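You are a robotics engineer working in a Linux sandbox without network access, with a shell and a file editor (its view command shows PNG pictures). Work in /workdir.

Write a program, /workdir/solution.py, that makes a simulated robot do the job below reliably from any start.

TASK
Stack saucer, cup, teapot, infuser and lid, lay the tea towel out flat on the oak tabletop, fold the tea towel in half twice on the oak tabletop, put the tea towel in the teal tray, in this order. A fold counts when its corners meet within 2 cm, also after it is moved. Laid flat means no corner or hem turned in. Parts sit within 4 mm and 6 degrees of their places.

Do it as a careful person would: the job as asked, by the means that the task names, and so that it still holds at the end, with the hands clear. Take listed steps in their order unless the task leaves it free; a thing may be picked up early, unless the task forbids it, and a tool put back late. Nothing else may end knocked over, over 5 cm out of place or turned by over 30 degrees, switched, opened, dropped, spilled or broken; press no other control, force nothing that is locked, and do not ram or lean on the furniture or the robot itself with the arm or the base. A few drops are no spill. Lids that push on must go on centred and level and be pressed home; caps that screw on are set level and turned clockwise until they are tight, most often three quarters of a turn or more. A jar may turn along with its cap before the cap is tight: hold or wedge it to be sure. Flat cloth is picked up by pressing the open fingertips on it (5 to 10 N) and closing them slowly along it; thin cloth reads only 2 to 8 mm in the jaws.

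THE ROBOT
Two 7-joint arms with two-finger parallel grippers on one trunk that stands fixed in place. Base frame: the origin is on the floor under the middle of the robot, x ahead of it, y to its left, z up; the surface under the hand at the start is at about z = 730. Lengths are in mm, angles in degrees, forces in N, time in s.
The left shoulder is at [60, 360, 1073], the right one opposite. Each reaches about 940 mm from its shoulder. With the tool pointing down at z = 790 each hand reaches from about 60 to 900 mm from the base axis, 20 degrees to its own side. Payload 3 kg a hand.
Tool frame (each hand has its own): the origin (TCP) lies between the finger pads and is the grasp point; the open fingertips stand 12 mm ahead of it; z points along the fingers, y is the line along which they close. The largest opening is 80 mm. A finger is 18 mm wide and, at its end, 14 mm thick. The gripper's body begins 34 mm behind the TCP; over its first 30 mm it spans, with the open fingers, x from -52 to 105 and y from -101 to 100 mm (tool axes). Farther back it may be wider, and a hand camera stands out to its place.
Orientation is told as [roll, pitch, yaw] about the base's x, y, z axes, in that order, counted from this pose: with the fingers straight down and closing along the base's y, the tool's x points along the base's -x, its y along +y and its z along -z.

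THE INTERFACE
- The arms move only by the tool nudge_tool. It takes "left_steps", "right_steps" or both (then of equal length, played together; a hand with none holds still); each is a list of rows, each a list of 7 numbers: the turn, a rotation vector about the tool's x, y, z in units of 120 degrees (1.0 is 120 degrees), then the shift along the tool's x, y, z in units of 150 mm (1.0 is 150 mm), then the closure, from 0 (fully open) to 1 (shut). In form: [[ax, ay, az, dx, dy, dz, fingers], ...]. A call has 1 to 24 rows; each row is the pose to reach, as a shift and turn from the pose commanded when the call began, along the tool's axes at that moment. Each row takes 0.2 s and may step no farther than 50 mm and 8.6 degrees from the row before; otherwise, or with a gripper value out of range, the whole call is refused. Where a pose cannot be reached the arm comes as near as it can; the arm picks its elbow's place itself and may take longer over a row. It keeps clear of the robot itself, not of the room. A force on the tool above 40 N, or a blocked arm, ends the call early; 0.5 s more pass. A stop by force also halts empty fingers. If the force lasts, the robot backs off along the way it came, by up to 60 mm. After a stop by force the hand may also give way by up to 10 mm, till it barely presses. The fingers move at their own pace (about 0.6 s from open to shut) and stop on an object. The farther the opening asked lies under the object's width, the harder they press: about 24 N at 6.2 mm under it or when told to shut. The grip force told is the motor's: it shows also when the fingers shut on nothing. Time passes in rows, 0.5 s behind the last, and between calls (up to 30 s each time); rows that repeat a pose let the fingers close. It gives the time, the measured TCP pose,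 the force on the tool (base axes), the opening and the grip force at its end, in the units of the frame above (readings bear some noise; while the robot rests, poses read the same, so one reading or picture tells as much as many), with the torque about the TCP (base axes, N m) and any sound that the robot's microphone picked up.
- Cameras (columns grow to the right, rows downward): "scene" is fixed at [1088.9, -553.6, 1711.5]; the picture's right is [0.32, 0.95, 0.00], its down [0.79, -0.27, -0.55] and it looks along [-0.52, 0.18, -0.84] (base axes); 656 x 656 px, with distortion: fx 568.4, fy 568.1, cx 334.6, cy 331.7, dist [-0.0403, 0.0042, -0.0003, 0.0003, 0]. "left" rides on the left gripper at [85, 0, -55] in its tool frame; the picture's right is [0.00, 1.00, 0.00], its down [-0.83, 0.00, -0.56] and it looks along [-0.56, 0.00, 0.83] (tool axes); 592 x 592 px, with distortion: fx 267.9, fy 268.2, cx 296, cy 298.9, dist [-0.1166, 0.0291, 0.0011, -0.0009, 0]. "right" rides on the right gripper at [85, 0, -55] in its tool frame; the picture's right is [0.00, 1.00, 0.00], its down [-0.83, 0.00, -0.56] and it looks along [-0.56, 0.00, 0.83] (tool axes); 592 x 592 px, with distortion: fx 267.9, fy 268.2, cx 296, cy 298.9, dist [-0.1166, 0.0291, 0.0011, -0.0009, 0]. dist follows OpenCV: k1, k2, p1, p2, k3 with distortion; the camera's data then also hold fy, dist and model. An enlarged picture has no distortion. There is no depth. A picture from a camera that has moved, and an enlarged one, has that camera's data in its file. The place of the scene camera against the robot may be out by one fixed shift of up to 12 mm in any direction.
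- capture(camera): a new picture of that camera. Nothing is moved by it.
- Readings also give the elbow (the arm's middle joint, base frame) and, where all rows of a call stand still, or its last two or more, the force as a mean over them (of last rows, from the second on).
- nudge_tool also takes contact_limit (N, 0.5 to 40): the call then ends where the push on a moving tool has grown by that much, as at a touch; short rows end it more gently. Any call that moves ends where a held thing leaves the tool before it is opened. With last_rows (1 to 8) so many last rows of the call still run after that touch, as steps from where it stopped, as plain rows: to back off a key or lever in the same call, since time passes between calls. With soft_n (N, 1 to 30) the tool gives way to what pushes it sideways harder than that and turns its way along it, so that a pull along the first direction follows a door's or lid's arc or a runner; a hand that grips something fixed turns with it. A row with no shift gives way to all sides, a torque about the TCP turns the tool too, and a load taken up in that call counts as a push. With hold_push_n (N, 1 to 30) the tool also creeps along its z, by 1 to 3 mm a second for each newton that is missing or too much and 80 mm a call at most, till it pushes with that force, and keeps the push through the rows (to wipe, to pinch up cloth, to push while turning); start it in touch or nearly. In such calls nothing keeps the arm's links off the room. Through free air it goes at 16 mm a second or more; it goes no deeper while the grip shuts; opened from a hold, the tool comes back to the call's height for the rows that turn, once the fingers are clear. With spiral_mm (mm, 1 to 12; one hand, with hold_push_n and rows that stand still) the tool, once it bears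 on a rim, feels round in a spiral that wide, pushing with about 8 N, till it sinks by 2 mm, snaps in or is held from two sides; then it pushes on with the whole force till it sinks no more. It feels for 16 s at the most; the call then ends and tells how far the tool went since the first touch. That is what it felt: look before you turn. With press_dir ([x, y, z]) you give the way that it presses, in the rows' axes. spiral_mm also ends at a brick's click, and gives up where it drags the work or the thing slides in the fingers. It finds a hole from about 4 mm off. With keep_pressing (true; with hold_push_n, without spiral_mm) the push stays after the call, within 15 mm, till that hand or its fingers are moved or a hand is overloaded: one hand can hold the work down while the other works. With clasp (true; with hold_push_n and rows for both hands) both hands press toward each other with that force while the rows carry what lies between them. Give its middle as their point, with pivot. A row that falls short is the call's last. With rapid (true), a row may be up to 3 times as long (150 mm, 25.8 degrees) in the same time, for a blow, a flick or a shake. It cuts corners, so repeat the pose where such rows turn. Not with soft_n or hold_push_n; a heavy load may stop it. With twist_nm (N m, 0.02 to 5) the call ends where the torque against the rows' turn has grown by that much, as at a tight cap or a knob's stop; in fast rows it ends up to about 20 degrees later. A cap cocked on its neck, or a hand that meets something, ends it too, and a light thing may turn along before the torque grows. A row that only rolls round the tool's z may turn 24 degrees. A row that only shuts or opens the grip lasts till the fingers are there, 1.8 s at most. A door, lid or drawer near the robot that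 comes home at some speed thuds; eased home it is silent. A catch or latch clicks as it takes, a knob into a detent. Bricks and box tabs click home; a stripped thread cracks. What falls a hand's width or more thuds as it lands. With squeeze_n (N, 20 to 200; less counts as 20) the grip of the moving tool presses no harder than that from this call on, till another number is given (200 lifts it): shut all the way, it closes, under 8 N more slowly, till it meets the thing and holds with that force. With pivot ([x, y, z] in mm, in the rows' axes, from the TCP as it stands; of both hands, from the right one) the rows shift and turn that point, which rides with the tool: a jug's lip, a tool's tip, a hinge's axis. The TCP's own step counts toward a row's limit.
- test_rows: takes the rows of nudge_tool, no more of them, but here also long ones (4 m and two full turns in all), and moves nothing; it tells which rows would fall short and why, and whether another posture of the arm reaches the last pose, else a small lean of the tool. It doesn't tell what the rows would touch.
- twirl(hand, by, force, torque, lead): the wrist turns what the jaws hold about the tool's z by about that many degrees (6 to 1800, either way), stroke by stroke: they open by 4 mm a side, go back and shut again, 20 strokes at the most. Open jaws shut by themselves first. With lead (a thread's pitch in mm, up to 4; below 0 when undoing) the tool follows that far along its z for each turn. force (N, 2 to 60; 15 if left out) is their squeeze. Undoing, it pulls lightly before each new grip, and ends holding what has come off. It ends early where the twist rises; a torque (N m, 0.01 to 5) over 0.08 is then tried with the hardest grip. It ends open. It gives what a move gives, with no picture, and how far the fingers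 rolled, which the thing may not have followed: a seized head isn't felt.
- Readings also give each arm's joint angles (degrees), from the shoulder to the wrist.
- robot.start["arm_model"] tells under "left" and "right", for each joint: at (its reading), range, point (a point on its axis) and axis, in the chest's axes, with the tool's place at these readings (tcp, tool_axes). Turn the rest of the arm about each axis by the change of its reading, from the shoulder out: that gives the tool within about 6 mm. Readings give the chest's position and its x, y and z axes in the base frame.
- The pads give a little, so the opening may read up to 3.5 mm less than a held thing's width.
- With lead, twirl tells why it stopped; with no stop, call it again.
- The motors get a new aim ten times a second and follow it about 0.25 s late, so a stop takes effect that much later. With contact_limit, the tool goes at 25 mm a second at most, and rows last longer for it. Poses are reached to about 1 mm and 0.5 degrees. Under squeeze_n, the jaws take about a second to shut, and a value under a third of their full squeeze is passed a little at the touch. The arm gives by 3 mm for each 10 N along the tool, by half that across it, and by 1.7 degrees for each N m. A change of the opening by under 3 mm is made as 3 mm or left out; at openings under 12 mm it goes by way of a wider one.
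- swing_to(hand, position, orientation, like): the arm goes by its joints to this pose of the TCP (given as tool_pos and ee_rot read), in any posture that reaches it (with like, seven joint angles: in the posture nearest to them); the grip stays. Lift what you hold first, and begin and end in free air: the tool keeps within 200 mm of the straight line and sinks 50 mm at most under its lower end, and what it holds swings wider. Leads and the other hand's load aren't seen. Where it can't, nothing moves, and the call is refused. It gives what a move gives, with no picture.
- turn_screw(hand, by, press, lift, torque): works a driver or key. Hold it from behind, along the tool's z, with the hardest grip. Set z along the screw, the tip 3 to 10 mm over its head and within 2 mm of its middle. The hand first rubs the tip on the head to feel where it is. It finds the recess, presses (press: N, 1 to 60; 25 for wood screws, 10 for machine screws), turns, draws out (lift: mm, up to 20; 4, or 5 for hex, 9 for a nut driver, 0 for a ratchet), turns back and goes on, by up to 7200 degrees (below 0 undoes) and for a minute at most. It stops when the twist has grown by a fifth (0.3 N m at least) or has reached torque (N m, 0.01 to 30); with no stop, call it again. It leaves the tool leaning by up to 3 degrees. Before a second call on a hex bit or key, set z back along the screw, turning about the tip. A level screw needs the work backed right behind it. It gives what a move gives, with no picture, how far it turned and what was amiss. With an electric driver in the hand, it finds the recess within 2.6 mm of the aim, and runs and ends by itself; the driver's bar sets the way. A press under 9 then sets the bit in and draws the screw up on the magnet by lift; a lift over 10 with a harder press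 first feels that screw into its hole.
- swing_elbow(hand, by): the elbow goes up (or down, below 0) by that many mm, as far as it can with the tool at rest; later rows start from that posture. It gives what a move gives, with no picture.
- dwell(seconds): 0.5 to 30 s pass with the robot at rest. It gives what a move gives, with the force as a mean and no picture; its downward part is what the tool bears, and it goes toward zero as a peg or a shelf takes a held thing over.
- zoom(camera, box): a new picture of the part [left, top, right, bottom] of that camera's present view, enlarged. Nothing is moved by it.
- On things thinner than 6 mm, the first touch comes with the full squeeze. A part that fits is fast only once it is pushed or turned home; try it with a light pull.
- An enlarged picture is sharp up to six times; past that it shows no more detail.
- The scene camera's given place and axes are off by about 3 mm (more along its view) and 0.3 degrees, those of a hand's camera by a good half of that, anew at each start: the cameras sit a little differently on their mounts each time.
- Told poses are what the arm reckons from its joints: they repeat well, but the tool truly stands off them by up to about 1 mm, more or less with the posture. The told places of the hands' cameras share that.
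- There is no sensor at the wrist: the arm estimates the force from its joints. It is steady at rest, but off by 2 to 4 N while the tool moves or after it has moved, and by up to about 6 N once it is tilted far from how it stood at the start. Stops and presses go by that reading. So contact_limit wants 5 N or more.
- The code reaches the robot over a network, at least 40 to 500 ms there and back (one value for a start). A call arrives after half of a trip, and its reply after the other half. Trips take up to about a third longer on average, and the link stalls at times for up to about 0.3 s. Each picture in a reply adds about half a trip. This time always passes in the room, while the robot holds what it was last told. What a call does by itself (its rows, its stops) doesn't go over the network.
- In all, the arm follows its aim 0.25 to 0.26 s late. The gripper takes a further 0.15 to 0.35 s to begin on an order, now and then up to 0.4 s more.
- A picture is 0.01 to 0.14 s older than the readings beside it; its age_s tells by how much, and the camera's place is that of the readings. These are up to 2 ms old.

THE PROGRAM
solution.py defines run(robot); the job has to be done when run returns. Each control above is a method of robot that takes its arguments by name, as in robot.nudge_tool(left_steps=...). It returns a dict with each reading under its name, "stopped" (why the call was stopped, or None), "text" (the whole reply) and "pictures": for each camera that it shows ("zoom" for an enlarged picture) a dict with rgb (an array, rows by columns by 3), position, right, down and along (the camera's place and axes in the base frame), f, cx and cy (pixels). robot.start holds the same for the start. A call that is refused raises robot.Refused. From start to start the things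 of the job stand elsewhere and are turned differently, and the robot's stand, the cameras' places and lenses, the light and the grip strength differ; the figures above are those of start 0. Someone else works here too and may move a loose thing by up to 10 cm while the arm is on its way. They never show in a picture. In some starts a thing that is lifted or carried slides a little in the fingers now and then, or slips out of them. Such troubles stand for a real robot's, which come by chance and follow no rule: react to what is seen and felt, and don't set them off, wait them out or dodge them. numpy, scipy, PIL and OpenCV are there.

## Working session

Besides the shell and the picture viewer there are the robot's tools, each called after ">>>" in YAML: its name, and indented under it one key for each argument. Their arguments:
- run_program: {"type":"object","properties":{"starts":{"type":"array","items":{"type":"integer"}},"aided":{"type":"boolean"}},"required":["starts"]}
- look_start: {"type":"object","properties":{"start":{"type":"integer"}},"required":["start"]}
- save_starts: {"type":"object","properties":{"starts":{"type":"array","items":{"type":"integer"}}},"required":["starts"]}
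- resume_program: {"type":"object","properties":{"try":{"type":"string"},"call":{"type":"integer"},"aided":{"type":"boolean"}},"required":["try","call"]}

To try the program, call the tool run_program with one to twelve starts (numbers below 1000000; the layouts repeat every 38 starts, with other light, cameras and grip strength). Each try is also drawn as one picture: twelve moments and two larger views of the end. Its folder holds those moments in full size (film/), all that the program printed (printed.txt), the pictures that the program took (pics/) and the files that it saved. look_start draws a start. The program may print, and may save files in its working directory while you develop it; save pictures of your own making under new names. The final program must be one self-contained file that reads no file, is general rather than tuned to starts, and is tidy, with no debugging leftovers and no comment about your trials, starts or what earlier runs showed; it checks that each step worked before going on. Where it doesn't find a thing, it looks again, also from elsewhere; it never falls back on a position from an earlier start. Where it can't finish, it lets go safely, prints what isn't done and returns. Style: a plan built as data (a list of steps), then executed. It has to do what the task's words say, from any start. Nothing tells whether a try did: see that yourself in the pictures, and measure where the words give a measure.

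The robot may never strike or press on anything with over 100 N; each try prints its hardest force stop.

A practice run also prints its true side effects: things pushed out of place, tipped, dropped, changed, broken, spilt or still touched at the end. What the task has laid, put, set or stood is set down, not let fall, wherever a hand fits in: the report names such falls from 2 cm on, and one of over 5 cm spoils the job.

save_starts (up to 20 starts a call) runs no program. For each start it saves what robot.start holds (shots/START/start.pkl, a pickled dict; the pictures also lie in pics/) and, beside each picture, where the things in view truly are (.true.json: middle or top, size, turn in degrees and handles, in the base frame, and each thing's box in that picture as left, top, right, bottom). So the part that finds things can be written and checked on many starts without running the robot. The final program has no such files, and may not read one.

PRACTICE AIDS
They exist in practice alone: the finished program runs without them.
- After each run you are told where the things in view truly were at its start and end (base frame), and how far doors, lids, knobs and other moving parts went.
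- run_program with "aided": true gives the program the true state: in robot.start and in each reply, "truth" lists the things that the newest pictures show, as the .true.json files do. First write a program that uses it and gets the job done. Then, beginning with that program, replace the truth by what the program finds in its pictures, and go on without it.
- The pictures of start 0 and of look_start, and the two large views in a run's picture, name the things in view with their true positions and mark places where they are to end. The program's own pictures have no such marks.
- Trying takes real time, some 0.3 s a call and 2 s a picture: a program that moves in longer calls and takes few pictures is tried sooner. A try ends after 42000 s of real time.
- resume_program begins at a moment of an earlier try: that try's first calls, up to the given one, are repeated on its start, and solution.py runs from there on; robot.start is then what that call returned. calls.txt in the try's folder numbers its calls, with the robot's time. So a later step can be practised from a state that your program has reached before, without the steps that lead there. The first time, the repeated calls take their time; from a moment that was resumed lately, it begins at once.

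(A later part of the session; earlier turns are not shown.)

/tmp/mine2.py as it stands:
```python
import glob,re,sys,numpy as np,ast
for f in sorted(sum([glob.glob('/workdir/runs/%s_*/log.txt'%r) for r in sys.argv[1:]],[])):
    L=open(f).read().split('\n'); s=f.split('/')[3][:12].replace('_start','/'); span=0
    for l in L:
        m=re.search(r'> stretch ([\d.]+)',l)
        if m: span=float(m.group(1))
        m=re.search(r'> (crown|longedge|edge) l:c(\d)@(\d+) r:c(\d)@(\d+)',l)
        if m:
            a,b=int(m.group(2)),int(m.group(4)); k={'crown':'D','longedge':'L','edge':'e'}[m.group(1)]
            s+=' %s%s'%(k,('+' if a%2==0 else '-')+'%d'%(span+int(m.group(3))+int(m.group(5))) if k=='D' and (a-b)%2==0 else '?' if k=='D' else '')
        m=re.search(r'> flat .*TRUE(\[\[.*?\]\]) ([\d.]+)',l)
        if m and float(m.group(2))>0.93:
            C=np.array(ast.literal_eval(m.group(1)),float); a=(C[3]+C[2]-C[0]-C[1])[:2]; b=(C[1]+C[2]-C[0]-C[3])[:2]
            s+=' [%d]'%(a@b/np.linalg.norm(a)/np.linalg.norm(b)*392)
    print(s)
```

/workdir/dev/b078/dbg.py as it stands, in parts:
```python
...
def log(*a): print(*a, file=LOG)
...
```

>>> run_program:
  starts: [610,617,620,623,578,579,615,634,571,612,613,602]
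  aided: true

```text
start 610: the program ran to its end; ended at 1451 s after 725 calls; force stops 0; side effects: none; picture: runs/113_start610/film.png
truly, at the start (base frame, mm): blue-rimmed saucer middle [357.0, 117.0, 741.0], turned -45.0 degrees; wide teacup middle [453.0, 212.0, 759.0], turned 135.0 degrees; little teapot middle [461.0, 328.0, 770.0], turned -45.0 degrees; tea infuser middle [320.0, 253.0, 758.0], turned -45.0 degrees; teapot lid middle [258.0, 192.0, 748.0], turned -45.0 degrees; tea towel middle [583.0, 57.0, 748.0], its own corners [[528.0, 14.0, 734.0], [580.0, -61.0, 749.0], [606.0, 34.0, 790.0], [547.0, 201.0, 731.0]], 24% lying open; oak tabletop top [644.0, 78.0, 730.0], turned -45.0 degrees; basket top [783.0, -198.0, 734.0], turned -43.0 degrees; wooden tea tray middle [397.0, 225.0, 737.0], turned -45.0 degrees; coffee mill middle [757.0, 573.0, 982.0], turned 45.0 degrees; coffee mill drawer middle [776.0, 554.0, 944.0], slid to -0.0 (shut 0.0, open 70.0); teal tray middle [783.0, -198.0, 747.0], turned -43.0 degrees
truly, at the end (base frame, mm): blue-rimmed saucer middle [357.0, 117.0, 741.0], turned -45.0 degrees; wide teacup middle [347.0, 108.0, 764.0], turned -137.0 degrees; little teapot middle [356.0, 119.0, 817.0], turned -136.0 degrees; tea infuser middle [357.0, 118.0, 837.0], turned -77.0 degrees; teapot lid middle [358.0, 118.0, 869.0], turned -45.0 degrees; tea towel middle [605.0, 12.0, 732.0], its own corners [[628.0, -149.0, 732.0], [448.0, 46.0, 739.0], [444.0, 56.0, 731.0], [625.0, -148.0, 731.0]], 49% lying open; oak tabletop top [644.0, 78.0, 730.0], turned -45.0 degrees; basket top [783.0, -198.0, 734.0], turned -43.0 degrees; pepper mill middle [559.0, 714.0, 960.0], turned 45.0 degrees
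truly, parts that move: coffee mill drawer slides from 0 (shut) to 70 (open) mm: -0 at the start, -0 to -0 on the way, -0 at the end
Not done: lay the tea towel out flat
Not done: fold the tea towel in half
Not done: fold the tea towel in half again
Not done: put the tea towel in the teal tray

start 617: the program ran to its end; ended at 1030 s after 600 calls; force stops 1, the hardest at 40 N; side effects: none; picture: runs/113_start617/film.png
truly, at the start (base frame, mm): blue-rimmed saucer middle [392.0, 81.0, 741.0], turned -45.0 degrees; wide teacup middle [488.0, 177.0, 759.0], turned 135.0 degrees; little teapot middle [496.0, 293.0, 770.0], turned -45.0 degrees; tea infuser middle [355.0, 218.0, 758.0], turned -45.0 degrees; teapot lid middle [293.0, 156.0, 748.0], turned -45.0 degrees; tea towel middle [660.0, 25.0, 748.0], its own corners [[592.0, -4.0, 736.0], [619.0, -82.0, 735.0], [700.0, -25.0, 761.0], [654.0, 120.0, 731.0]], 24% lying open; oak tabletop top [680.0, 43.0, 730.0], turned -45.0 degrees; basket top [825.0, -234.0, 734.0], turned -44.0 degrees; wooden tea tray middle [433.0, 190.0, 737.0], turned -45.0 degrees; teal tray middle [825.0, -234.0, 747.0], turned -44.0 degrees; pepper mill middle [594.0, 679.0, 960.0], turned 45.0 degrees; coffee mill middle [792.0, 537.0, 982.0], turned 45.0 degrees; coffee mill drawer middle [811.0, 518.0, 944.0], slid to -0.0 (shut 0.0, open 70.0); pepper mill crank middle [619.0, 704.0, 1044.0], turned to 0.0 degrees (shut 0.0, open 360.0); coffee mill crank middle [833.0, 578.0, 1088.0], turned to -0.0 degrees (shut 0.0, open 360.0)
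truly, at the end (base frame, mm): blue-rimmed saucer middle [399.0, 86.0, 741.0], turned -43.0 degrees; wide teacup middle [389.0, 78.0, 764.0], turned -138.0 degrees; little teapot middle [399.0, 88.0, 817.0], turned -134.0 degrees; tea infuser middle [401.0, 86.0, 837.0], turned -45.0 degrees; teapot lid middle [401.0, 86.0, 869.0], turned -45.0 degrees; tea towel middle [652.0, -41.0, 731.0], its own corners [[416.0, -61.0, 734.0], [584.0, -268.0, 730.0], [886.0, -13.0, 731.0], [718.0, 190.0, 731.0]], 100% lying open; oak tabletop top [680.0, 43.0, 730.0], turned -45.0 degrees; basket top [825.0, -234.0, 734.0], turned -44.0 degrees; pepper mill middle [594.0, 679.0, 960.0], turned 45.0 degrees; pepper mill crank middle [619.0, 704.0, 1044.0], turned to 0.0 degrees (shut 0.0, open 360.0)
truly, parts that move: coffee mill drawer slides from 0 (shut) to 70 (open) mm: -0 at the start, -0 to -0 on the way, -0 at the end; pepper mill crank turns from 0 (shut) to 360 (open) degrees: 0 at the start, 0 to 0 on the way, 0 at the end; coffee mill crank turns from 0 (shut) to 360 (open) degrees: -0 at the start, -0 to -0 on the way, -0 at the end
Not done: lay the tea towel out flat
Not done: fold the tea towel in half
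Not done: fold the tea towel in half again
Not done: put the tea towel in the teal tray

start 620: the program ran to its end; ended at 1066 s after 645 calls; force stops 0; side effects: none; picture: runs/113_start620/film.png
truly, at the start (base frame, mm): blue-rimmed saucer middle [392.0, 152.0, 741.0], turned -45.0 degrees; wide teacup middle [488.0, 248.0, 759.0], turned 135.0 degrees; little teapot middle [496.0, 364.0, 770.0], turned -45.0 degrees; tea infuser middle [355.0, 288.0, 758.0], turned -45.0 degrees; teapot lid middle [293.0, 227.0, 748.0], turned -45.0 degrees; tea towel middle [610.0, 62.0, 748.0], its own corners [[541.0, 33.0, 731.0], [546.0, -38.0, 731.0], [641.0, -14.0, 759.0], [624.0, 179.0, 752.0]], 24% lying open; oak tabletop top [680.0, 114.0, 730.0], turned -45.0 degrees; basket top [817.0, -166.0, 734.0], turned -47.0 degrees; wooden tea tray middle [433.0, 260.0, 737.0], turned -45.0 degrees; teal tray middle [817.0, -166.0, 747.0], turned -47.0 degrees; coffee mill drawer middle [811.0, 589.0, 944.0], slid to -0.0 (shut 0.0, open 70.0); coffee mill middle [792.0, 608.0, 982.0], turned 45.0 degrees
truly, at the end (base frame, mm): blue-rimmed saucer middle [392.0, 152.0, 741.0], turned -45.0 degrees; wide teacup middle [383.0, 141.0, 764.0], turned -135.0 degrees; little teapot middle [393.0, 150.0, 817.0], turned 47.0 degrees; tea infuser middle [392.0, 150.0, 837.0], turned -45.0 degrees; teapot lid middle [391.0, 149.0, 869.0], turned -45.0 degrees; tea towel middle [644.0, 103.0, 748.0], its own corners [[774.0, 133.0, 738.0], [660.0, 45.0, 731.0], [611.0, 3.0, 731.0], [673.0, 94.0, 735.0]], 19% lying open; oak tabletop top [680.0, 114.0, 730.0], turned -45.0 degrees; basket top [817.0, -166.0, 734.0], turned -47.0 degrees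; pepper mill middle [594.0, 750.0, 960.0], turned 45.0 degrees; pepper mill crank middle [619.0, 774.0, 1044.0], turned to 0.0 degrees (shut 0.0, open 360.0)
truly, parts that move: coffee mill drawer slides from 0 (shut) to 70 (open) mm: -0 at the start, -0 to -0 on the way, -0 at the end; pepper mill crank turns from 0 (shut) to 360 (open) degrees: 0 at the start, 0 to 0 on the way, 0 at the end; coffee mill crank turns from 0 (shut) to 360 (open) degrees: -0 at the start, -0 to -0 on the way, -0 at the end
Not done: lay the tea towel out flat
Not done: fold the tea towel in half
Not done: fold the tea towel in half again
Not done: put the tea towel in the teal tray

start 623: the program ran to its end; ended at 1277 s after 747 calls; force stops 0; side effects: none; picture: runs/113_start623/film.png
truly, at the start (base frame, mm): blue-rimmed saucer middle [414.0, 166.0, 741.0], turned -92.0 degrees; wide teacup middle [549.0, 160.0, 759.0], turned 88.0 degrees; little teapot middle [740.0, 212.0, 769.0], turned 54.0 degrees; tea infuser middle [489.0, 286.0, 758.0], turned -92.0 degrees; teapot lid middle [402.0, 289.0, 748.0], turned -92.0 degrees; tea towel middle [527.0, -35.0, 750.0], its own corners [[473.0, -10.0, 731.0], [429.0, -97.0, 744.0], [514.0, -85.0, 774.0], [612.0, 63.0, 731.0]], 26% lying open; oak tabletop top [611.0, -50.0, 730.0], turned -90.0 degrees; basket top [533.0, -353.0, 734.0], turned -93.0 degrees; wooden tea tray middle [521.0, 209.0, 737.0], turned -92.0 degrees; teal tray middle [533.0, -353.0, 747.0], turned -93.0 degrees
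truly, at the end (base frame, mm): blue-rimmed saucer middle [412.0, 165.0, 741.0], turned -92.0 degrees; wide teacup middle [399.0, 166.0, 764.0], turned -178.0 degrees; little teapot middle [412.0, 167.0, 817.0], turned -179.0 degrees; tea infuser middle [410.0, 166.0, 837.0], turned -91.0 degrees; teapot lid middle [410.0, 167.0, 869.0], turned -92.0 degrees; tea towel middle [537.0, -118.0, 733.0], its own corners [[331.0, -8.0, 733.0], [398.0, -195.0, 741.0], [710.0, -245.0, 736.0], [723.0, 25.0, 735.0]], 87% lying open; oak tabletop top [611.0, -50.0, 730.0], turned -90.0 degrees; basket top [533.0, -353.0, 734.0], turned -93.0 degrees
truly, parts that move: coffee mill drawer slides from 0 (shut) to 70 (open) mm: -0 at the start, -0 to -0 on the way, -0 at the end; coffee mill crank turns from 0 (shut) to 360 (open) degrees: -0 at the start, -0 to -0 on the way, -0 at the end
Not done: lay the tea towel out flat
Not done: fold the tea towel in half
Not done: fold the tea towel in half again
Not done: put the tea towel in the teal tray

start 578: the program ran to its end; ended at 1320 s after 792 calls; force stops 0; side effects: none; picture: runs/113_start578/film.png
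truly, at the start (base frame, mm): blue-rimmed saucer middle [381.0, -177.0, 741.0], turned -89.0 degrees; wide teacup middle [516.0, -175.0, 759.0], turned 91.0 degrees; little teapot middle [602.0, -97.0, 770.0], turned -89.0 degrees; tea infuser middle [449.0, -53.0, 758.0], turned -89.0 degrees; teapot lid middle [362.0, -54.0, 748.0], turned -89.0 degrees; tea towel middle [504.0, -381.0, 749.0], its own corners [[431.0, -366.0, 731.0], [418.0, -447.0, 739.0], [505.0, -446.0, 765.0], [608.0, -248.0, 731.0]], 26% lying open; oak tabletop top [561.0, -400.0, 730.0], turned -90.0 degrees; basket top [475.0, -712.0, 734.0], turned -90.0 degrees; wooden tea tray middle [485.0, -127.0, 737.0], turned -89.0 degrees
truly, at the end (base frame, mm): blue-rimmed saucer middle [387.0, -177.0, 741.0], turned -89.0 degrees; wide teacup middle [373.0, -176.0, 764.0], turned -176.0 degrees; little teapot middle [386.0, -175.0, 817.0], turned 4.0 degrees; teapot lid middle [386.0, -172.0, 869.0], turned -89.0 degrees; tea towel middle [431.0, -460.0, 732.0], its own corners [[525.0, -310.0, 732.0], [546.0, -583.0, 735.0], [503.0, -613.0, 731.0], [521.0, -337.0, 731.0]], 55% lying open; oak tabletop top [561.0, -400.0, 730.0], turned -90.0 degrees; basket top [475.0, -712.0, 734.0], turned -90.0 degrees; teal tray middle [475.0, -712.0, 747.0], turned -90.0 degrees
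truly, parts that move: coffee mill drawer slides from 0 (shut) to 70 (open) mm: -0 at the start, -0 to -0 on the way, -0 at the end; pepper mill crank turns from 0 (shut) to 360 (open) degrees: 0 at the start, 0 to 0 on the way, 0 at the end; coffee mill crank turns from 0 (shut) to 360 (open) degrees: -0 at the start, -0 to -0 on the way, -0 at the end
Not done: lay the tea towel out flat
Not done: fold the tea towel in half
Not done: fold the tea towel in half again
Not done: put the tea towel in the teal tray

start 579: the program ran to its end; ended at 1407 s after 784 calls; force stops 1, the hardest at 40 N; side effects: none; picture: runs/113_start579/film.png
truly, at the start (base frame, mm): blue-rimmed saucer middle [392.0, 81.0, 741.0], turned -45.0 degrees; wide teacup middle [488.0, 177.0, 759.0], turned 135.0 degrees; little teapot middle [496.0, 293.0, 770.0], turned -45.0 degrees; tea infuser middle [355.0, 218.0, 758.0], turned -45.0 degrees; teapot lid middle [293.0, 156.0, 748.0], turned -45.0 degrees; tea towel middle [660.0, 25.0, 748.0], its own corners [[592.0, -4.0, 736.0], [619.0, -82.0, 735.0], [700.0, -25.0, 761.0], [654.0, 120.0, 731.0]], 24% lying open; oak tabletop top [680.0, 43.0, 730.0], turned -45.0 degrees; basket top [825.0, -234.0, 734.0], turned -44.0 degrees; wooden tea tray middle [433.0, 190.0, 737.0], turned -45.0 degrees; teal tray middle [825.0, -234.0, 747.0], turned -44.0 degrees; coffee mill drawer middle [811.0, 518.0, 944.0], slid to -0.0 (shut 0.0, open 70.0); coffee mill middle [792.0, 537.0, 982.0], turned 45.0 degrees
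truly, at the end (base frame, mm): blue-rimmed saucer middle [393.0, 81.0, 741.0], turned -45.0 degrees; wide teacup middle [382.0, 71.0, 764.0], turned -133.0 degrees; little teapot middle [392.0, 81.0, 817.0], turned -131.0 degrees; tea infuser middle [392.0, 79.0, 837.0], turned -44.0 degrees; teapot lid middle [393.0, 78.0, 869.0], turned -45.0 degrees; tea towel middle [637.0, -37.0, 733.0], its own corners [[472.0, -8.0, 731.0], [680.0, -192.0, 731.0], [676.0, -204.0, 731.0], [475.0, -14.0, 732.0]], 51% lying open; oak tabletop top [680.0, 43.0, 730.0], turned -45.0 degrees; basket top [825.0, -235.0, 734.0], turned -44.0 degrees
truly, parts that move: coffee mill drawer slides from 0 (shut) to 70 (open) mm: -0 at the start, -0 to -0 on the way, -0 at the end
Not done: lay the tea towel out flat
Not done: fold the tea towel in half
Not done: fold the tea towel in half again
Not done: put the tea towel in the teal tray

start 615: the program ran to its end; ended at 1549 s after 847 calls; force stops 0; side effects: none; picture: runs/113_start615/film.png
truly, at the start (base frame, mm): blue-rimmed saucer middle [485.0, 230.0, 741.0], turned -90.0 degrees; wide teacup middle [620.0, 230.0, 759.0], turned 90.0 degrees; little teapot middle [708.0, 306.0, 770.0], turned -90.0 degrees; tea infuser middle [555.0, 353.0, 758.0], turned -90.0 degrees; teapot lid middle [468.0, 353.0, 748.0], turned -90.0 degrees; tea towel middle [563.0, -14.0, 751.0], its own corners [[523.0, -12.0, 731.0], [498.0, -100.0, 731.0], [528.0, -78.0, 798.0], [597.0, 124.0, 731.0]], 25% lying open; oak tabletop top [661.0, 0.0, 730.0], turned -90.0 degrees; basket top [622.0, -304.0, 734.0], turned -93.0 degrees; wooden tea tray middle [590.0, 278.0, 737.0], turned -90.0 degrees;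 teal tray middle [622.0, -304.0, 747.0], turned -93.0 degrees
truly, at the end (base frame, mm): blue-rimmed saucer middle [483.0, 229.0, 741.0], turned -90.0 degrees; wide teacup middle [497.0, 230.0, 764.0], turned 4.0 degrees; little teapot middle [482.0, 230.0, 817.0], turned -179.0 degrees; tea infuser middle [483.0, 230.0, 837.0], turned -90.0 degrees; teapot lid middle [482.0, 230.0, 869.0], turned -90.0 degrees; tea towel middle [661.0, -41.0, 734.0], its own corners [[620.0, -152.0, 731.0], [615.0, -146.0, 731.0], [645.0, -148.0, 731.0], [625.0, -151.0, 736.0]], 27% lying open; oak tabletop top [661.0, 0.0, 730.0], turned -90.0 degrees; basket top [622.0, -304.0, 734.0], turned -93.0 degrees
truly, parts that move: coffee mill drawer slides from 0 (shut) to 70 (open) mm: -0 at the start, -0 to -0 on the way, -0 at the end; coffee mill crank turns from 0 (shut) to 360 (open) degrees: -0 at the start, -0 to -0 on the way, -0 at the end
Not done: put the tea towel in the teal tray

start 634: the program ran to its end; ended at 1270 s after 641 calls; force stops 0; side effects: none; picture: runs/113_start634/film.png
truly, at the start (base frame, mm): blue-rimmed saucer middle [332.0, 182.0, 741.0], turned -91.0 degrees; wide teacup middle [467.0, 179.0, 759.0], turned 89.0 degrees; little teapot middle [556.0, 253.0, 770.0], turned -91.0 degrees; tea infuser middle [405.0, 304.0, 758.0], turned -91.0 degrees; teapot lid middle [318.0, 306.0, 748.0], turned -91.0 degrees; tea towel middle [415.0, -70.0, 750.0], its own corners [[339.0, -57.0, 732.0], [306.0, -119.0, 733.0], [409.0, -115.0, 754.0], [488.0, 39.0, 731.0]], 23% lying open; oak tabletop top [511.0, -50.0, 730.0], turned -90.0 degrees; basket top [436.0, -351.0, 734.0], turned -90.0 degrees; wooden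 tea tray middle [438.0, 228.0, 737.0], turned -91.0 degrees; teal tray middle [436.0, -351.0, 747.0], turned -90.0 degrees
truly, at the end (base frame, mm): blue-rimmed saucer middle [332.0, 182.0, 741.0], turned -91.0 degrees; wide teacup middle [319.0, 183.0, 764.0], turned 179.0 degrees; little teapot middle [334.0, 184.0, 817.0], turned 0.0 degrees; tea infuser middle [333.0, 184.0, 837.0], turned -136.0 degrees; teapot lid middle [332.0, 184.0, 869.0], turned -136.0 degrees; tea towel middle [542.0, -94.0, 739.0], its own corners [[464.0, -189.0, 731.0], [472.0, -196.0, 731.0], [457.0, -127.0, 731.0], [446.0, -57.0, 731.0]], 33% lying open; oak tabletop top [511.0, -50.0, 730.0], turned -90.0 degrees; basket top [436.0, -351.0, 734.0], turned -90.0 degrees
truly, parts that move: coffee mill drawer slides from 0 (shut) to 70 (open) mm: -0 at the start, -0 to -0 on the way, -0 at the end; coffee mill crank turns from 0 (shut) to 360 (open) degrees: -0 at the start, -0 to -0 on the way, -0 at the end; pepper mill crank turns from 0 (shut) to 360 (open) degrees: 0 at the start, 0 to 0 on the way, 0 at the end
Not done: lay the tea towel out flat
Not done: fold the tea towel in half
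Not done: fold the tea towel in half again
Not done: put the tea towel in the teal tray

start 571: the program ran to its end; ended at 1198 s after 670 calls; force stops 0; side effects: none; picture: runs/113_start571/film.png
truly, at the start (base frame, mm): blue-rimmed saucer middle [531.0, 170.0, 741.0], turned -88.0 degrees; wide teacup middle [666.0, 174.0, 759.0], turned 92.0 degrees; little teapot middle [751.0, 252.0, 770.0], turned -88.0 degrees; tea infuser middle [597.0, 295.0, 758.0], turned -88.0 degrees; teapot lid middle [510.0, 292.0, 748.0], turned -88.0 degrees; tea towel middle [680.0, -69.0, 749.0], its own corners [[616.0, -49.0, 731.0], [600.0, -128.0, 740.0], [612.0, -91.0, 790.0], [764.0, 44.0, 731.0]], 27% lying open; oak tabletop top [711.0, -50.0, 730.0], turned -90.0 degrees; basket top [642.0, -354.0, 734.0], turned -92.0 degrees; wooden tea tray middle [634.0, 221.0, 737.0], turned -88.0 degrees; teal tray middle [642.0, -354.0, 747.0], turned -92.0 degrees
truly, at the end (base frame, mm): blue-rimmed saucer middle [531.0, 170.0, 741.0], turned -88.0 degrees; wide teacup middle [518.0, 169.0, 764.0], turned 178.0 degrees; little teapot middle [533.0, 169.0, 817.0], turned 178.0 degrees; tea infuser middle [532.0, 169.0, 837.0], turned -89.0 degrees; teapot lid middle [532.0, 169.0, 869.0], turned -89.0 degrees; tea towel middle [581.0, -29.0, 751.0], its own corners [[597.0, -79.0, 739.0], [651.0, -36.0, 733.0], [642.0, -26.0, 742.0], [543.0, -127.0, 733.0]], 17% lying open; oak tabletop top [711.0, -50.0, 730.0], turned -90.0 degrees; basket top [642.0, -353.0, 734.0], turned -91.0 degrees
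truly, parts that move: coffee mill drawer slides from 0 (shut) to 70 (open) mm: -0 at the start, -0 to -0 on the way, -0 at the end
Not done: lay the tea towel out flat
Not done: fold the tea towel in half
Not done: fold the tea towel in half again
Not done: put the tea towel in the teal tray

start 612: the program ran to its end; ended at 1387 s after 854 calls; force stops 0; side effects: none; picture: runs/113_start612/film.png
truly, at the start (base frame, mm): blue-rimmed saucer middle [435.0, -170.0, 741.0], turned -90.0 degrees; wide teacup middle [570.0, -170.0, 759.0], turned 90.0 degrees; little teapot middle [658.0, -94.0, 770.0], turned -90.0 degrees; tea infuser middle [505.0, -47.0, 758.0], turned -90.0 degrees; teapot lid middle [418.0, -47.0, 748.0], turned -90.0 degrees; tea towel middle [591.0, -403.0, 752.0], its own corners [[519.0, -380.0, 735.0], [491.0, -450.0, 731.0], [581.0, -465.0, 762.0], [677.0, -289.0, 731.0]], 21% lying open; oak tabletop top [611.0, -400.0, 730.0], turned -90.0 degrees; basket top [490.0, -695.0, 734.0], turned -95.0 degrees; wooden tea tray middle [540.0, -122.0, 737.0], turned -90.0 degrees; teal tray middle [490.0, -695.0, 747.0], turned -95.0 degrees
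truly, at the end (base frame, mm): blue-rimmed saucer middle [443.0, -172.0, 741.0], turned -88.0 degrees; wide teacup middle [430.0, -171.0, 764.0], turned 173.0 degrees; little teapot middle [445.0, -172.0, 817.0], turned -9.0 degrees; tea infuser middle [444.0, -173.0, 837.0], turned -140.0 degrees; teapot lid middle [443.0, -174.0, 869.0], turned -90.0 degrees; tea towel middle [584.0, -463.0, 731.0], its own corners [[379.0, -589.0, 732.0], [391.0, -315.0, 731.0], [782.0, -339.0, 733.0], [744.0, -581.0, 731.0]], 100% lying open; oak tabletop top [611.0, -400.0, 730.0], turned -90.0 degrees; basket top [490.0, -695.0, 734.0], turned -95.0 degrees; teal tray middle [490.0, -695.0, 747.0], turned -95.0 degrees
truly, parts that move: coffee mill drawer slides from 0 (shut) to 70 (open) mm: -0 at the start, -0 to -0 on the way, -0 at the end; coffee mill crank turns from 0 (shut) to 360 (open) degrees: -0 at the start, -0 to -0 on the way, -0 at the end
Not done: lay the tea towel out flat
Not done: fold the tea towel in half
Not done: fold the tea towel in half again
Not done: put the tea towel in the teal tray

start 613: the program ran to its end; ended at 1265 s after 678 calls; force stops 0; side effects: none; picture: runs/113_start613/film.png
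truly, at the start (base frame, mm): blue-rimmed saucer middle [435.0, -170.0, 741.0], turned -90.0 degrees; wide teacup middle [570.0, -170.0, 759.0], turned 90.0 degrees; little teapot middle [658.0, -93.0, 770.0], turned -90.0 degrees; tea infuser middle [505.0, -47.0, 758.0], turned -90.0 degrees; teapot lid middle [418.0, -47.0, 748.0], turned -90.0 degrees; tea towel middle [579.0, -414.0, 753.0], its own corners [[542.0, -364.0, 732.0], [471.0, -417.0, 731.0], [526.0, -453.0, 768.0], [708.0, -379.0, 749.0]], 22% lying open; oak tabletop top [611.0, -400.0, 730.0], turned -90.0 degrees; basket top [543.0, -700.0, 734.0], turned -89.0 degrees; wooden tea tray middle [540.0, -122.0, 737.0], turned -90.0 degrees; teal tray middle [543.0, -700.0, 747.0], turned -89.0 degrees; pepper mill middle [1000.0, 110.0, 960.0], turned 0.0 degrees; coffee mill middle [1040.0, -130.0, 982.0], turned 0.0 degrees
truly, at the end (base frame, mm): blue-rimmed saucer middle [435.0, -170.0, 741.0], turned -90.0 degrees; wide teacup middle [420.0, -171.0, 764.0], turned -178.0 degrees; little teapot middle [433.0, -171.0, 817.0], turned 1.0 degrees; tea infuser middle [435.0, -172.0, 837.0], turned -135.0 degrees; teapot lid middle [434.0, -171.0, 869.0], turned -90.0 degrees; tea towel middle [567.0, -399.0, 745.0], its own corners [[508.0, -337.0, 733.0], [420.0, -353.0, 733.0], [633.0, -268.0, 731.0], [624.0, -414.0, 745.0]], 34% lying open; oak tabletop top [611.0, -400.0, 730.0], turned -90.0 degrees; basket top [543.0, -700.0, 734.0], turned -89.0 degrees; teal tray middle [543.0, -700.0, 747.0], turned -89.0 degrees
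truly, parts that move: coffee mill drawer slides from 0 (shut) to 70 (open) mm: -0 at the start, -0 to -0 on the way, -0 at the end
Not done: lay the tea towel out flat
Not done: fold the tea towel in half
Not done: fold the tea towel in half again
Not done: put the tea towel in the teal tray

start 602: the program ran to its end; ended at 1424 s after 687 calls; force stops 0; side effects: none; picture: runs/113_start602/film.png
truly, at the start (base frame, mm): blue-rimmed saucer middle [324.0, -133.0, 741.0], turned -86.0 degrees; wide teacup middle [459.0, -124.0, 759.0], turned 94.0 degrees; little teapot middle [544.0, 5.0, 771.0], turned 4.0 degrees; tea infuser middle [385.0, -6.0, 758.0], turned -86.0 degrees; teapot lid middle [299.0, -12.0, 748.0], turned -86.0 degrees; tea towel middle [474.0, -356.0, 747.0], its own corners [[418.0, -342.0, 735.0], [388.0, -444.0, 738.0], [404.0, -369.0, 766.0], [535.0, -228.0, 731.0]], 30% lying open; oak tabletop top [511.0, -350.0, 730.0], turned -90.0 degrees; basket top [416.0, -652.0, 734.0], turned -86.0 degrees; wooden tea tray middle [426.0, -78.0, 737.0], turned -86.0 degrees; teal tray middle [416.0, -652.0, 747.0], turned -86.0 degrees
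truly, at the end (base frame, mm): blue-rimmed saucer middle [324.0, -133.0, 741.0], turned -86.0 degrees; wide teacup middle [312.0, -132.0, 764.0], turned 179.0 degrees; little teapot middle [326.0, -133.0, 817.0], turned 175.0 degrees; tea infuser middle [324.0, -132.0, 837.0], turned -86.0 degrees; teapot lid middle [323.0, -132.0, 869.0], turned -86.0 degrees; tea towel middle [427.0, -302.0, 746.0], its own corners [[453.0, -388.0, 740.0], [516.0, -294.0, 731.0], [550.0, -300.0, 731.0], [435.0, -377.0, 756.0]], 22% lying open; oak tabletop top [511.0, -350.0, 730.0], turned -90.0 degrees; basket top [416.0, -652.0, 734.0], turned -86.0 degrees; teal tray middle [416.0, -652.0, 747.0], turned -86.0 degrees
truly, parts that move: coffee mill drawer slides from 0 (shut) to 70 (open) mm: -0 at the start, -0 to -0 on the way, -0 at the end
Not done: lay the tea towel out flat
Not done: fold the tea towel in half
Not done: fold the tea towel in half again
Not done: put the tea towel in the teal tray
```

```bash
cd /workdir; cat > /tmp/seq.py <<'EOF'
import glob,re,sys
for f in sorted(sum([glob.glob('/workdir/runs/%s_*/log.txt'%r) for r in sys.argv[1:]],[])):
    s=f.split('/')[3][:12].replace('_start','/')+':'
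    for l in open(f):
        m=re.search(r'> STEP (.*?) ([\d.]+) (\d+)$',l)
        if m:
            k={'lay the tea towel out flat':'L','fold the tea towel in half':'F1','fold the tea towel in half again':'F2','put the tea towel in the teal tray':'T'}.get(m[1])
            if k: s+=' | %s@%d'%(k,float(m[2]))
        m=re.search(r'> FAILED (.*) [\d.]+$',l)
        if m:
            w=m[1]
            for a in ('lay the tea towel out flat ','fold the tea towel in half again ','fold the tea towel in half ','put the tea towel in the teal tray '): w=w.replace(a,'')
            s+=' x('+w.replace('the towel','tw').replace('the ','')[:24]+')'
        m=re.search(r'MISS (fold|tray).* f1 (\S+) max (\d+)',l)
        if m: s+=' '+(m[2] if int(m[3])>250 else 'sp'+m[3])
        if '> DONE' in l: s+=' DONE'
        if 'Traceback' in l: s+=' CRASH'
    print(s)
EOF
python /tmp/seq.py 113; python /tmp/mine2.py 113 | cut -c1-200; python /tmp/mine.py 113
```

```text
113/571: | L@204 | F1@374 [6,6] | F2@424 x(tw's middle line was not) | L@647 | F1@781 [6,5] | F2@831 sp12 | T@977 sp16 sp16 DONE | L@1049 x(lower end of hanging tow) | L@1172
113/578: x(stand teapot on cup teap) x(put infuser in teapot in) x(put lid on infuser lid s) | L@283 x(tw did not open on table) | L@433 | F1@556 [3,4] | F2@613 x(hands did not get throug) | L@663 | F1@881 x(hands do not get to tw) | L@881 x(tw did not open on table) | L@947 x(tw did not open on table) | L@1105 | F1@1227 [27,53] x(tw's edges do not meet) | L@1312
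113/579: x(put infuser in teapot in) | L@248 | F1@453 [5,3] | F2@507 sp11 | T@557 sp11 x(tw does not lie inside t) | L@603 x(hanging corner was not g) | L@727 x(lower end of hanging tow) | L@757 | F1@903 [7,12] | F2@958 sp46 | T@1072 sp46 sp44 x(packet was not gripped) | L@1143 | F1@1347 [7,13] x(tw's edges do not meet) | L@1400
113/602: | L@238 | F1@456 [5,7] | F2@523 sp25 | T@760 sp19 x(tw's edges do not meet) | L@853 | F1@1057 [32,10] | F2@1120 sp27 | T@1224 sp27 sp28 x(tw's edges do not meet) | L@1332 x(hanging corner was not g) | L@1399
113/610: x(put infuser in teapot in) | L@264 x(tw did not open on table) | L@452 | F1@588 [6,6] | F2@644 sp14 | T@754 sp47 sp62 x(tw does not lie inside t) | L@862 x(tw's next corner did not) | L@1017 | F1@1235 [3,10] | F2@1288 x(tw's middle line was not) | L@1444
113/612: | L@196 x(a corner or hem of tw is) | L@408 x(tw was not gripped by bo) | L@451 x(a corner or hem of tw is) | L@694 x(a corner or hem of tw is) | L@920 x(tw was not gripped by bo) | L@959 x(a corner or hem of tw is) | L@1119 x(tw was not gripped) | L@1162 x(a corner or hem of tw is) | L@1384
113/613: | L@223 | F1@444 [7,3] | F2@501 sp17 | T@648 sp18 sp18 DONE | L@714 x(tw slipped out of finger) | L@783 | F1@918 [6,2] | F2@983 x(hands do not get to tw) | L@1008 x(a corner or hem of tw is) | L@1192 x(tw was not gripped by bo) | L@1238
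113/615: | L@207 | F1@362 [5,3] | F2@409 x(tw's middle line was not) | L@598 x(tw was not gripped) | L@614 | F1@797 [4,6] | F2@850 sp19 | T@1028 sp45 sp45 DONE | L@1113 | F1@1345 [3,7] | F2@1392 sp30 | T@1543
113/617: | L@210 x(hand does not get to han) | L@285 | F1@405 [5,27] | F2@452 sp26 | T@506 sp51 sp51 x(tw's edges do not meet) | L@550 x(tw's next corner did not) | L@630 x(tw's next corner did not) | L@718 x(tw's next corner did not) | L@810 x(a corner or hem of tw is) | L@1019
113/620: | L@200 x(a corner or hem of tw is) | L@367 x(no way was found to spre) | L@394 x(tw's next corner did not) | L@557 x(tw did not open on table) | L@681 x(a corner or hem of tw is) | L@814 x(tw was not gripped by bo) | L@860 x(tw slipped out of finger) | L@960 x(tw's next corner did not) | L@1014 x(lower end of hanging tow) | L@1042
113/623: | L@187 x(a corner or hem of tw is) | L@372 | F1@438 [7,9] | F2@492 sp16 | T@609 sp15 sp15 DONE | L@672 | F1@832 [9,9] | F2@888 x(tw's middle line was not) | L@1051 x(a corner or hem of tw is) | L@1272
113/634: | L@226 x(tw's next corner did not) | L@406 | F1@553 [28,11] | F2@606 sp22 | T@685 sp22 sp26 x(tw does not lie inside t) | L@788 x(tw's next corner did not) | L@928 | F1@1133 [21,7] | F2@1190 sp141 x(tw's edges do not meet) | L@1262
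113/571 D-488 e [-10] D-486 e [-9]
113/578 D-487 e e e D-485 e [0] D+494 e [9] e D-486 L e D-495 e [-3]
113/579 D-489 e [1] D+493 e [12] D+490 e [5]
113/602 D-495 e [-6] D+492 L e [7]
113/610 D-484 e e e D-482 e [-7] D? D+480 e [3]
113/612 D-499 L e [35] [32] [29] D-476 e e e [28] [26] [26] D-472 e [27] [26] [25] D-482 e D-473 e [31] [28] [29]
113/613 D-486 L e [-1] D-884 D-482 e [0] D-497 e [22] [17] [17]
113/615 D-487 e [-10] D-500 e [-4] D-472 e [-8]
113/617 D-490 e [0] D+519 D+531 L D? D-486 e e [-4]
113/620 D-487 e D-474 L D+498 e e e D+474 e [45] [44] [44] D+488 e e D+483
113/623 D-486 e [86] e [0] D+492 e [7] D+486 L e
113/634 D-487 L D+493 e [11] D-486 D-486 L e [-3]
113_start571 du   0  -1 dv  11   0 span 260 271 in 23 bias -5 z 3 2 g 22 14 slip   1  -2    the towel's middle line was
113_start571 du  -6   2 dv   8  -8 span 256 273 in 22 bias -1 z 2 3 g  9 13 slip  -7  -1 [6.3, 4.3] END 12 
113_start578 du  -2  -4 dv   0   1 span 277 276 in 25 bias -2 z 3 2 g 17 19 slip   0   0 [4.6, 5.2]   the hands did not get throu
113_start579 du  -4  -2 dv   1   0 span 273 275 in 22 bias  1 z 2 2 g 20 21 slip   0   2 [3.4, 4.6] END 11 
113_start579 du  -1  -4 dv   0 -15 span 261 276 in 27 bias  8 z 3 2 g 17 25 slip   0   6 [3.8, 4.2] END 46 
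113_start602 du   0   5 dv   0  -2 span 268 271 in 19 bias  0 z 3 4 g 20 16 slip   2   1 [3.8, 4.6] END 25 
113_start602 du -23  -7 dv -19  -5 span 273 259 in 27 bias  4 z 1 4 g 28 15 slip   3  10 [3.8, 3.5] END 27 
113_start610 du  -2  -3 dv   9   0 span 266 275 in 23 bias -4 z 2 2 g 15 17 slip  -1   0 [6.6, 4.5] END 14 
113_start610 du   2   0 dv  -1 -11 span 260 270 in 27 bias  3 z 2 8 g 17 14 slip   0   6    the towel's middle line was
113_start613 du  -2  -2 dv  14   0 span 248 263 in 25 bias -6 z 6 4 g  8 14 slip  -5   0 [4.3, 4.0] END 17 
113_start613 du  -3  -1 dv   2   1 span 275 276 in 25 bias -1 z 6 2     the hands do not get to the
113_start615 du   1  -2 dv  -1   0 span 265 265 in 25 bias  1 z 2 5 g 20 17 slip   5  11    the towel's middle line was
113_start615 du  -5  -1 dv   4   1 span 262 265 in 24 bias -4 z 11 3 g 16 16 slip   3   0 [3.5, 4.5] END 19 
113_start615 du   3   0 dv  -4 -11 span 267 274 in 23 bias  4 z 5 4 g 19 27 slip   4   4 [3.5, 4.6] END 30 
113_start617 du  -4 -21 dv   0  16 span 276 259 in 27 bias  0 z 3 1 g 21 19 slip   1   0 [3.4, 6.1] END 26 
113_start623 du  -4  -2 dv   0  -2 span 267 270 in 25 bias -1 z 3 10 g 17 15 slip  -3   0 [7.4, 3.0] END 16 
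113_start623 du  -1  -6 dv  -2 -15 span 262 274 in 28 bias  7 z 7 4 g 17 23 slip  -4   0    the towel's middle line was
113_start634 du -18  -5 dv -21  -9 span 273 260 in 24 bias  3 z 6 3 g 23 31 slip   4   5 [5.4, 4.6] END 22 
113_start634 du -19  -4 dv  -8   5 span 274 260 in 22 bias -2 z 1 3 g 19 23 slip  12  11 [4.3, 4.8] END 141  the towel's edges do not me
```

```bash
cd /workdir; for s in 579 610 615 634 617 602 571 613 623; do echo "== $s"; awk '/> STEP/{on=($0~/teal tray [0-9]/)} on&&/> (boarding|pinch|MISS|tray |FAILED|reach|fold)/' runs/113_start$s/log.txt | sed -E 's/TRUE.*//; s/f1 \S+ //' | grep -v "tray seen\|> reach" | cut -c5-170; done
```

```text
== 579
 boarding 15.15 0.53 [-69.6, 270.2, 0.0] -17.25
 pinch 18.00 ((5.30 11.60)) 
 MISS scoop [[6,-3,1],[1,0,5],[-5,0,2],[-3,2,1]] max 11 top 23 w [5.3] t 587.3
 MISS in [[6,-3,1],[2,0,5],[-5,1,2],[-3,2,1]] max 11 top 17 w [4.6] t 594.2
 tray [-189.5, 168.9] [41.8, 353.2] [139.8, 198.2] [13.8, 1.4, 1.1, 2.6] 9.44 
 MISS tray [[6,-3,1],[2,0,5],[-5,1,2],[-3,2,1]] max 11 top 17 w [] t 603.7
 FAILED put the tea towel in the teal tray the towel does not lie inside the tray 603.70
 boarding 13.30 0.53 [-73.0, 268.9, 0.0] -13.69
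 pinch 18.00 ((1.90 42.80)) 
 MISS scoop [[-3,2,8],[30,-10,1],[-14,5,1],[-13,3,2]] max 46 top 32 w [1.9] t 1107.2
 fold [-178.9, -35.8, 2.0] [-177.4, -36.0, 0.0] 256.01 [146.4, 202.2] [5.2, 5.1, 5.9, 4.6] 4.35 1.07 201.85 
 MISS fold [[-3,2,8],[30,-10,1],[-14,5,1],[-13,3,2]] max 46 top 29 w [] t 1116.9
 boarding 14.05 0.53 [-78.4, 263.5, 0.0] -14.71
 pinch 18.00 ((2.30 27.00)) 
 MISS scoop [[-1,2,7],[28,-10,1],[-14,5,1],[-13,4,2]] max 44 top 30 w [2.3] t 1133.3
 fold [-180.1, -40.6, 2.0] [-178.4, -40.9, 0.0] 256.47 [146.8, 202.2] [5.5, 5.7, 5.2, 4.4] 5.24 1.07 201.49 
 MISS fold [[-1,2,7],[28,-10,1],[-14,5,1],[-13,4,2]] max 44 top 30 w [] t 1143.0
 FAILED put the tea towel in the teal tray the packet was not gripped 1143.00
== 610
 boarding 34.85 0.53 [82.1, 218.3, 0.0] 91.51
 MISS slid [[1,-1,8],[9,-1,1],[-4,1,1],[-6,0,5]] max 15 top 18 w [] t 789.3
 pinch 18.00 ((2.10 19.30)) 
 MISS scoop [[28,-12,1],[0,4,1],[-13,5,1],[-15,4,6]] max 45 top 21 w [2.1] t 816.2
 fold [-115.9, -58.3, 2.0] [-113.9, -56.7, 0.0] -83.60 [145.6, 203.8] [9.0, 11.4, 11.7, 6.1] 10.11 1.06 200.12 
 MISS fold [[29,-12,1],[0,4,1],[-13,5,1],[-15,4,7]] max 47 top 21 w [] t 826.9
 boarding 2.29 0.53 [-3.8, 230.8, 0.0] 4.05
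 pinch 18.00 ((6.60 6.40)) 
 MISS scoop [[31,-13,1],[-1,3,1],[-14,5,1],[-16,4,6]] max 49 top 28 w [6.6] t 845.4
 MISS in [[40,-14,1],[-4,3,1],[-17,6,1],[-19,5,7]] max 62 top 19 w [4.9] t 852.0
 tray [-106.7, 95.7] [108.6, 263.9] [148.9, 203.0] [11.4, 9.6, 7.9, 7.1] 10.46 
 MISS tray [[40,-14,1],[-4,3,1],[-17,6,1],[-19,5,7]] max 62 top 19 w [] t 862.9
 FAILED put the tea towel in the teal tray the towel does not lie inside the tray 862.90
== 615
 boarding 34.10 0.53 [20.1, 266.3, 0.0] 108.81
 MISS slid [[9,0,1],[0,-5,3],[0,-5,1],[-8,10,1]] max 19 top 17 w [] t 1056.0
 MISS slid [[9,0,1],[0,-5,3],[0,-6,1],[-8,10,1]] max 19 top 17 w [] t 1081.6
 pinch 18.00 ((3.80 10.50)) 
 MISS scoop [[7,-5,1],[3,6,7],[-1,-8,1],[-9,6,1]] max 20 top 58 w [3.8] t 1097.7
 MISS in [[11,-12,5],[-3,32,11],[-1,-17,5],[-7,-3,5]] max 49 top 61 w [4.0] t 1103.8
 tray [-97.7, -62.1] [109.0, 88.8] [146.8, 203.9] [8.7, 11.7, 11.0, 6.2] 9.96 
 MISS tray [[12,-11,5],[-4,29,11],[-1,-16,5],[-7,-2,5]] max 45 top 34 w [] t 1113.2
 fold [-44.8, -290.2, 2.0] [-44.6, -289.8, 0.0] -95.09 [146.8, 203.9] [8.7, 11.7, 11.0, 6.2] 9.96 1.05 205.08 
 MISS fold [[12,-11,5],[-4,29,11],[-1,-16,5],[-7,-2,5]] max 45 top 34 w [] t 1113.2
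== 634
 boarding 36.40 5.36 [100.1, 236.6, 0.0] 91.01
 MISS slid [[-1,-6,1],[9,-6,14],[-8,5,20],[1,8,2]] max 23 top 20 w [] t 718.9
 pinch 18.00 ((8.70 12.60)) 
 MISS scoop [[-2,-9,1],[9,4,14],[-8,2,20],[0,3,2]] max 22 top 27 w [8.7] t 741.9
 fold [-15.0, -76.3, 2.0] [-14.3, -75.8, 0.0] -90.27 [143.4, 198.0] [7.2, 7.7, 3.6, 4.8] 6.70 1.01 200.84 
 MISS fold [[-2,-9,1],[9,2,15],[-7,2,20],[1,5,2]] max 22 top 22 w [] t 753.0
 boarding 5.71 5.36 [82.4, 225.5, 0.0] -0.49
 pinch 18.00 ((7.00 6.80)) 
 MISS scoop [[-2,-9,1],[10,3,14],[-8,2,20],[0,5,2]] max 22 top 25 w [7.0] t 768.6
 MISS in [[-3,-8,1],[13,-1,11],[-11,4,19],[1,5,2]] max 26 top 47 w [4.6] t 776.7
 tray [-30.5, 81.3] [185.8, 234.2] [119.4, 193.5] [4.6, 1.3, 0.5, 1.9] 26.03 
 MISS tray [[-3,-8,1],[13,-1,11],[-11,4,19],[1,5,2]] max 26 top 47 w [] t 788.1
 FAILED put the tea towel in the teal tray the towel does not lie inside the tray 788.10
== 617
 boarding 15.66 0.53 [-72.8, 269.5, 0.0] -17.85
 pinch 18.00 ((5.70 6.50)) 
 MISS scoop [[-9,-6,5],[13,8,4],[1,-13,1],[-5,11,7]] max 26 top 35 w [5.7] t 533.5
 MISS in [[3,-15,16],[14,3,15],[15,-18,5],[-32,30,8]] max 67 top 44 w [5.5] t 540.2
 tray [-110.7, -78.0] [102.8, 72.4] [142.0, 202.5] [6.3, 8.9, 14.1, 3.9] 9.70 
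 MISS tray [[0,-12,15],[12,6,15],[12,-16,5],[-24,21,9]] max 51 top 35 w [] t 550.0
 fold [-96.9, -299.6, 2.0] [-97.3, -300.4, 0.0] -85.13 [142.0, 202.5] [6.3, 8.9, 14.1, 3.9] 9.70 1.02 204.78 
 MISS fold [[-3,-12,15],[13,3,15],[7,-18,5],[-17,27,9]] max 51 top 35 w [] t 550.0
 FAILED put the tea towel in the teal tray the towel's edges do not meet 550.00
== 602
 boarding 39.75 20.38 [126.4, 275.8, 0.0] 120.26
 MISS slid [[-3,3,2],[-9,-2,4],[0,-6,7],[12,5,1]] max 22 top 21 w [] t 792.4
 MISS slid [[-4,3,3],[-9,-2,4],[1,-6,7],[12,5,1]] max 21 top 22 w [] t 814.8
 pinch 18.00 ((1.90 0.40)) 
 MISS scoop [[-5,2,3],[-8,-2,4],[3,-4,7],[10,4,1]] max 19 top 24 w [1.9] t 841.5
 fold [-8.8, -80.3, 2.0] [-10.2, -80.6, 0.0] -86.32 [149.6, 197.5] [9.6, 4.9, 8.8, 5.1] 6.82 1.04 198.98 
 MISS fold [[-5,2,3],[-8,-2,4],[3,-4,7],[10,4,1]] max 19 top 23 w [] t 853.0
 FAILED put the tea towel in the teal tray the towel's edges do not meet 853.00
 boarding 48.97 20.36 [54.8, 227.8, 0.0] 99.22
 MISS slid [[-1,-6,5],[8,-9,1],[-15,0,1],[8,15,4]] max 27 top 22 w [] t 1258.3
 pinch 18.00 ((2.70 0.10)) 
 MISS scoop [[0,-7,6],[8,-9,1],[-15,1,1],[8,15,4]] max 27 top 22 w [2.7] t 1279.0
 fold [-9.6, -80.4, 2.0] [-8.5, -80.3, 0.0] -86.13 [148.1, 199.5] [7.6, 6.2, 4.2, 6.4] 6.39 1.07 201.86 
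 MISS fold [[0,-7,5],[8,-9,1],[-15,1,1],[8,15,4]] max 27 top 22 w [] t 1290.1
 boarding 17.14 20.36 [102.5, 220.9, 0.0] 0.17
 pinch 18.00 ((10.30 0.10)) 
 MISS scoop [[1,-7,6],[7,-9,1],[-16,1,1],[8,15,4]] max 28 top 23 w [10.3] t 1316.8
 fold [-7.4, -93.6, 2.0] [-6.1, -93.4, 0.0] -86.28 [149.8, 199.5] [7.5, 7.6, 4.9, 7.5] 5.89 1.07 201.43 
 MISS fold [[1,-7,6],[7,-9,1],[-16,1,1],[8,15,4]] max 28 top 23 w [] t 1332.3
 FAILED put the tea towel in the teal tray the towel's edges do not meet 1332.30
== 571
 boarding 33.94 0.53 [24.4, 261.3, 0.0] 107.70
 MISS slid [[-4,1,5],[-2,-1,3],[8,1,1],[-2,-1,6]] max 13 top 17 w [] t 1000.3
 MISS slid [[-4,1,5],[-3,-1,3],[9,0,1],[-2,-1,6]] max 13 top 17 w [] t 1018.7
 pinch 18.00 ((4.70 24.90)) 
 MISS scoop [[-4,1,5],[-3,-1,3],[9,0,1],[-2,-1,6]] max 13 top 29 w [4.7] t 1033.9
 MISS in [[-3,2,8],[-3,-1,6],[11,-3,5],[-4,2,9]] max 16 top 33 w [4.7] t 1040.0
 tray [-101.7, -62.8] [104.0, 86.7] [145.8, 201.8] [8.4, 4.8, 1.8, 3.9] 5.93 
 MISS tray [[-3,3,8],[-3,-1,6],[11,-3,5],[-4,2,9]] max 16 top 23 w [] t 1049.5
 fold [-62.4, -289.7, 2.0] [-62.4, -289.1, 0.0] -92.06 [145.8, 201.8] [8.4, 4.8, 1.8, 3.9] 5.93 1.05 202.53 
 MISS fold [[-3,3,8],[-3,-1,6],[11,-3,5],[-4,2,9]] max 16 top 23 w [] t 1049.5
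== 613
 boarding 66.51 0.53 [-113.7, 218.6, 0.0] -76.16
 MISS slid [[-4,1,5],[1,-1,4],[8,-1,1],[-4,0,12]] max 16 top 17 w [] t 672.1
 pinch 18.00 ((6.50 5.60)) 
 MISS scoop [[-4,1,5],[1,-1,4],[8,-1,1],[-5,0,12]] max 17 top 27 w [6.5] t 698.2
 MISS in [[-4,2,9],[0,0,9],[9,-4,5],[-5,3,17]] max 19 top 33 w [6.5] t 704.5
 tray [-100.4, -65.1] [105.6, 81.0] [142.5, 202.3] [5.8, 3.4, 2.7, 4.8] 3.79 
 MISS tray [[-4,2,9],[0,-1,9],[8,-4,5],[-4,3,17]] max 18 top 22 w [] t 714.4
 fold [-88.4, -289.0, 2.0] [-88.4, -289.2, 0.0] -89.68 [142.5, 202.3] [5.8, 3.4, 2.7, 4.8] 3.79 1.03 204.01 
 MISS fold [[-4,2,9],[0,-1,9],[8,-4,5],[-4,3,17]] max 18 top 22 w [] t 714.4
== 623
 boarding 36.18 0.53 [93.8, 238.5, 0.0] 95.49
 MISS slid [[-4,5,2],[2,-3,2],[-4,-2,14],[5,0,1]] max 15 top 22 w [] t 636.8
 pinch 18.00 ((5.50 5.10)) 
 MISS scoop [[-4,5,2],[2,-3,2],[-3,-2,14],[5,0,1]] max 15 top 25 w [5.5] t 657.7
 MISS in [[-1,4,6],[0,-3,7],[-4,-2,18],[6,1,5]] max 16 top 40 w [5.9] t 663.5
 tray [-97.5, -73.5] [106.7, 71.8] [141.9, 201.1] [4.3, 4.6, 5.7, 2.5] 3.95 
 MISS tray [[-2,5,6],[0,-3,7],[-3,-2,18],[5,0,5]] max 15 top 26 w [] t 672.9
 fold [-77.4, -300.6, 2.0] [-78.0, -300.5, 0.0] -94.12 [141.9, 201.1] [4.3, 4.6, 5.7, 2.5] 3.95 1.03 202.85 
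 MISS fold [[-2,5,6],[0,-3,7],[-3,-2,18],[5,0,5]] max 15 top 26 w [] t 672.9
```

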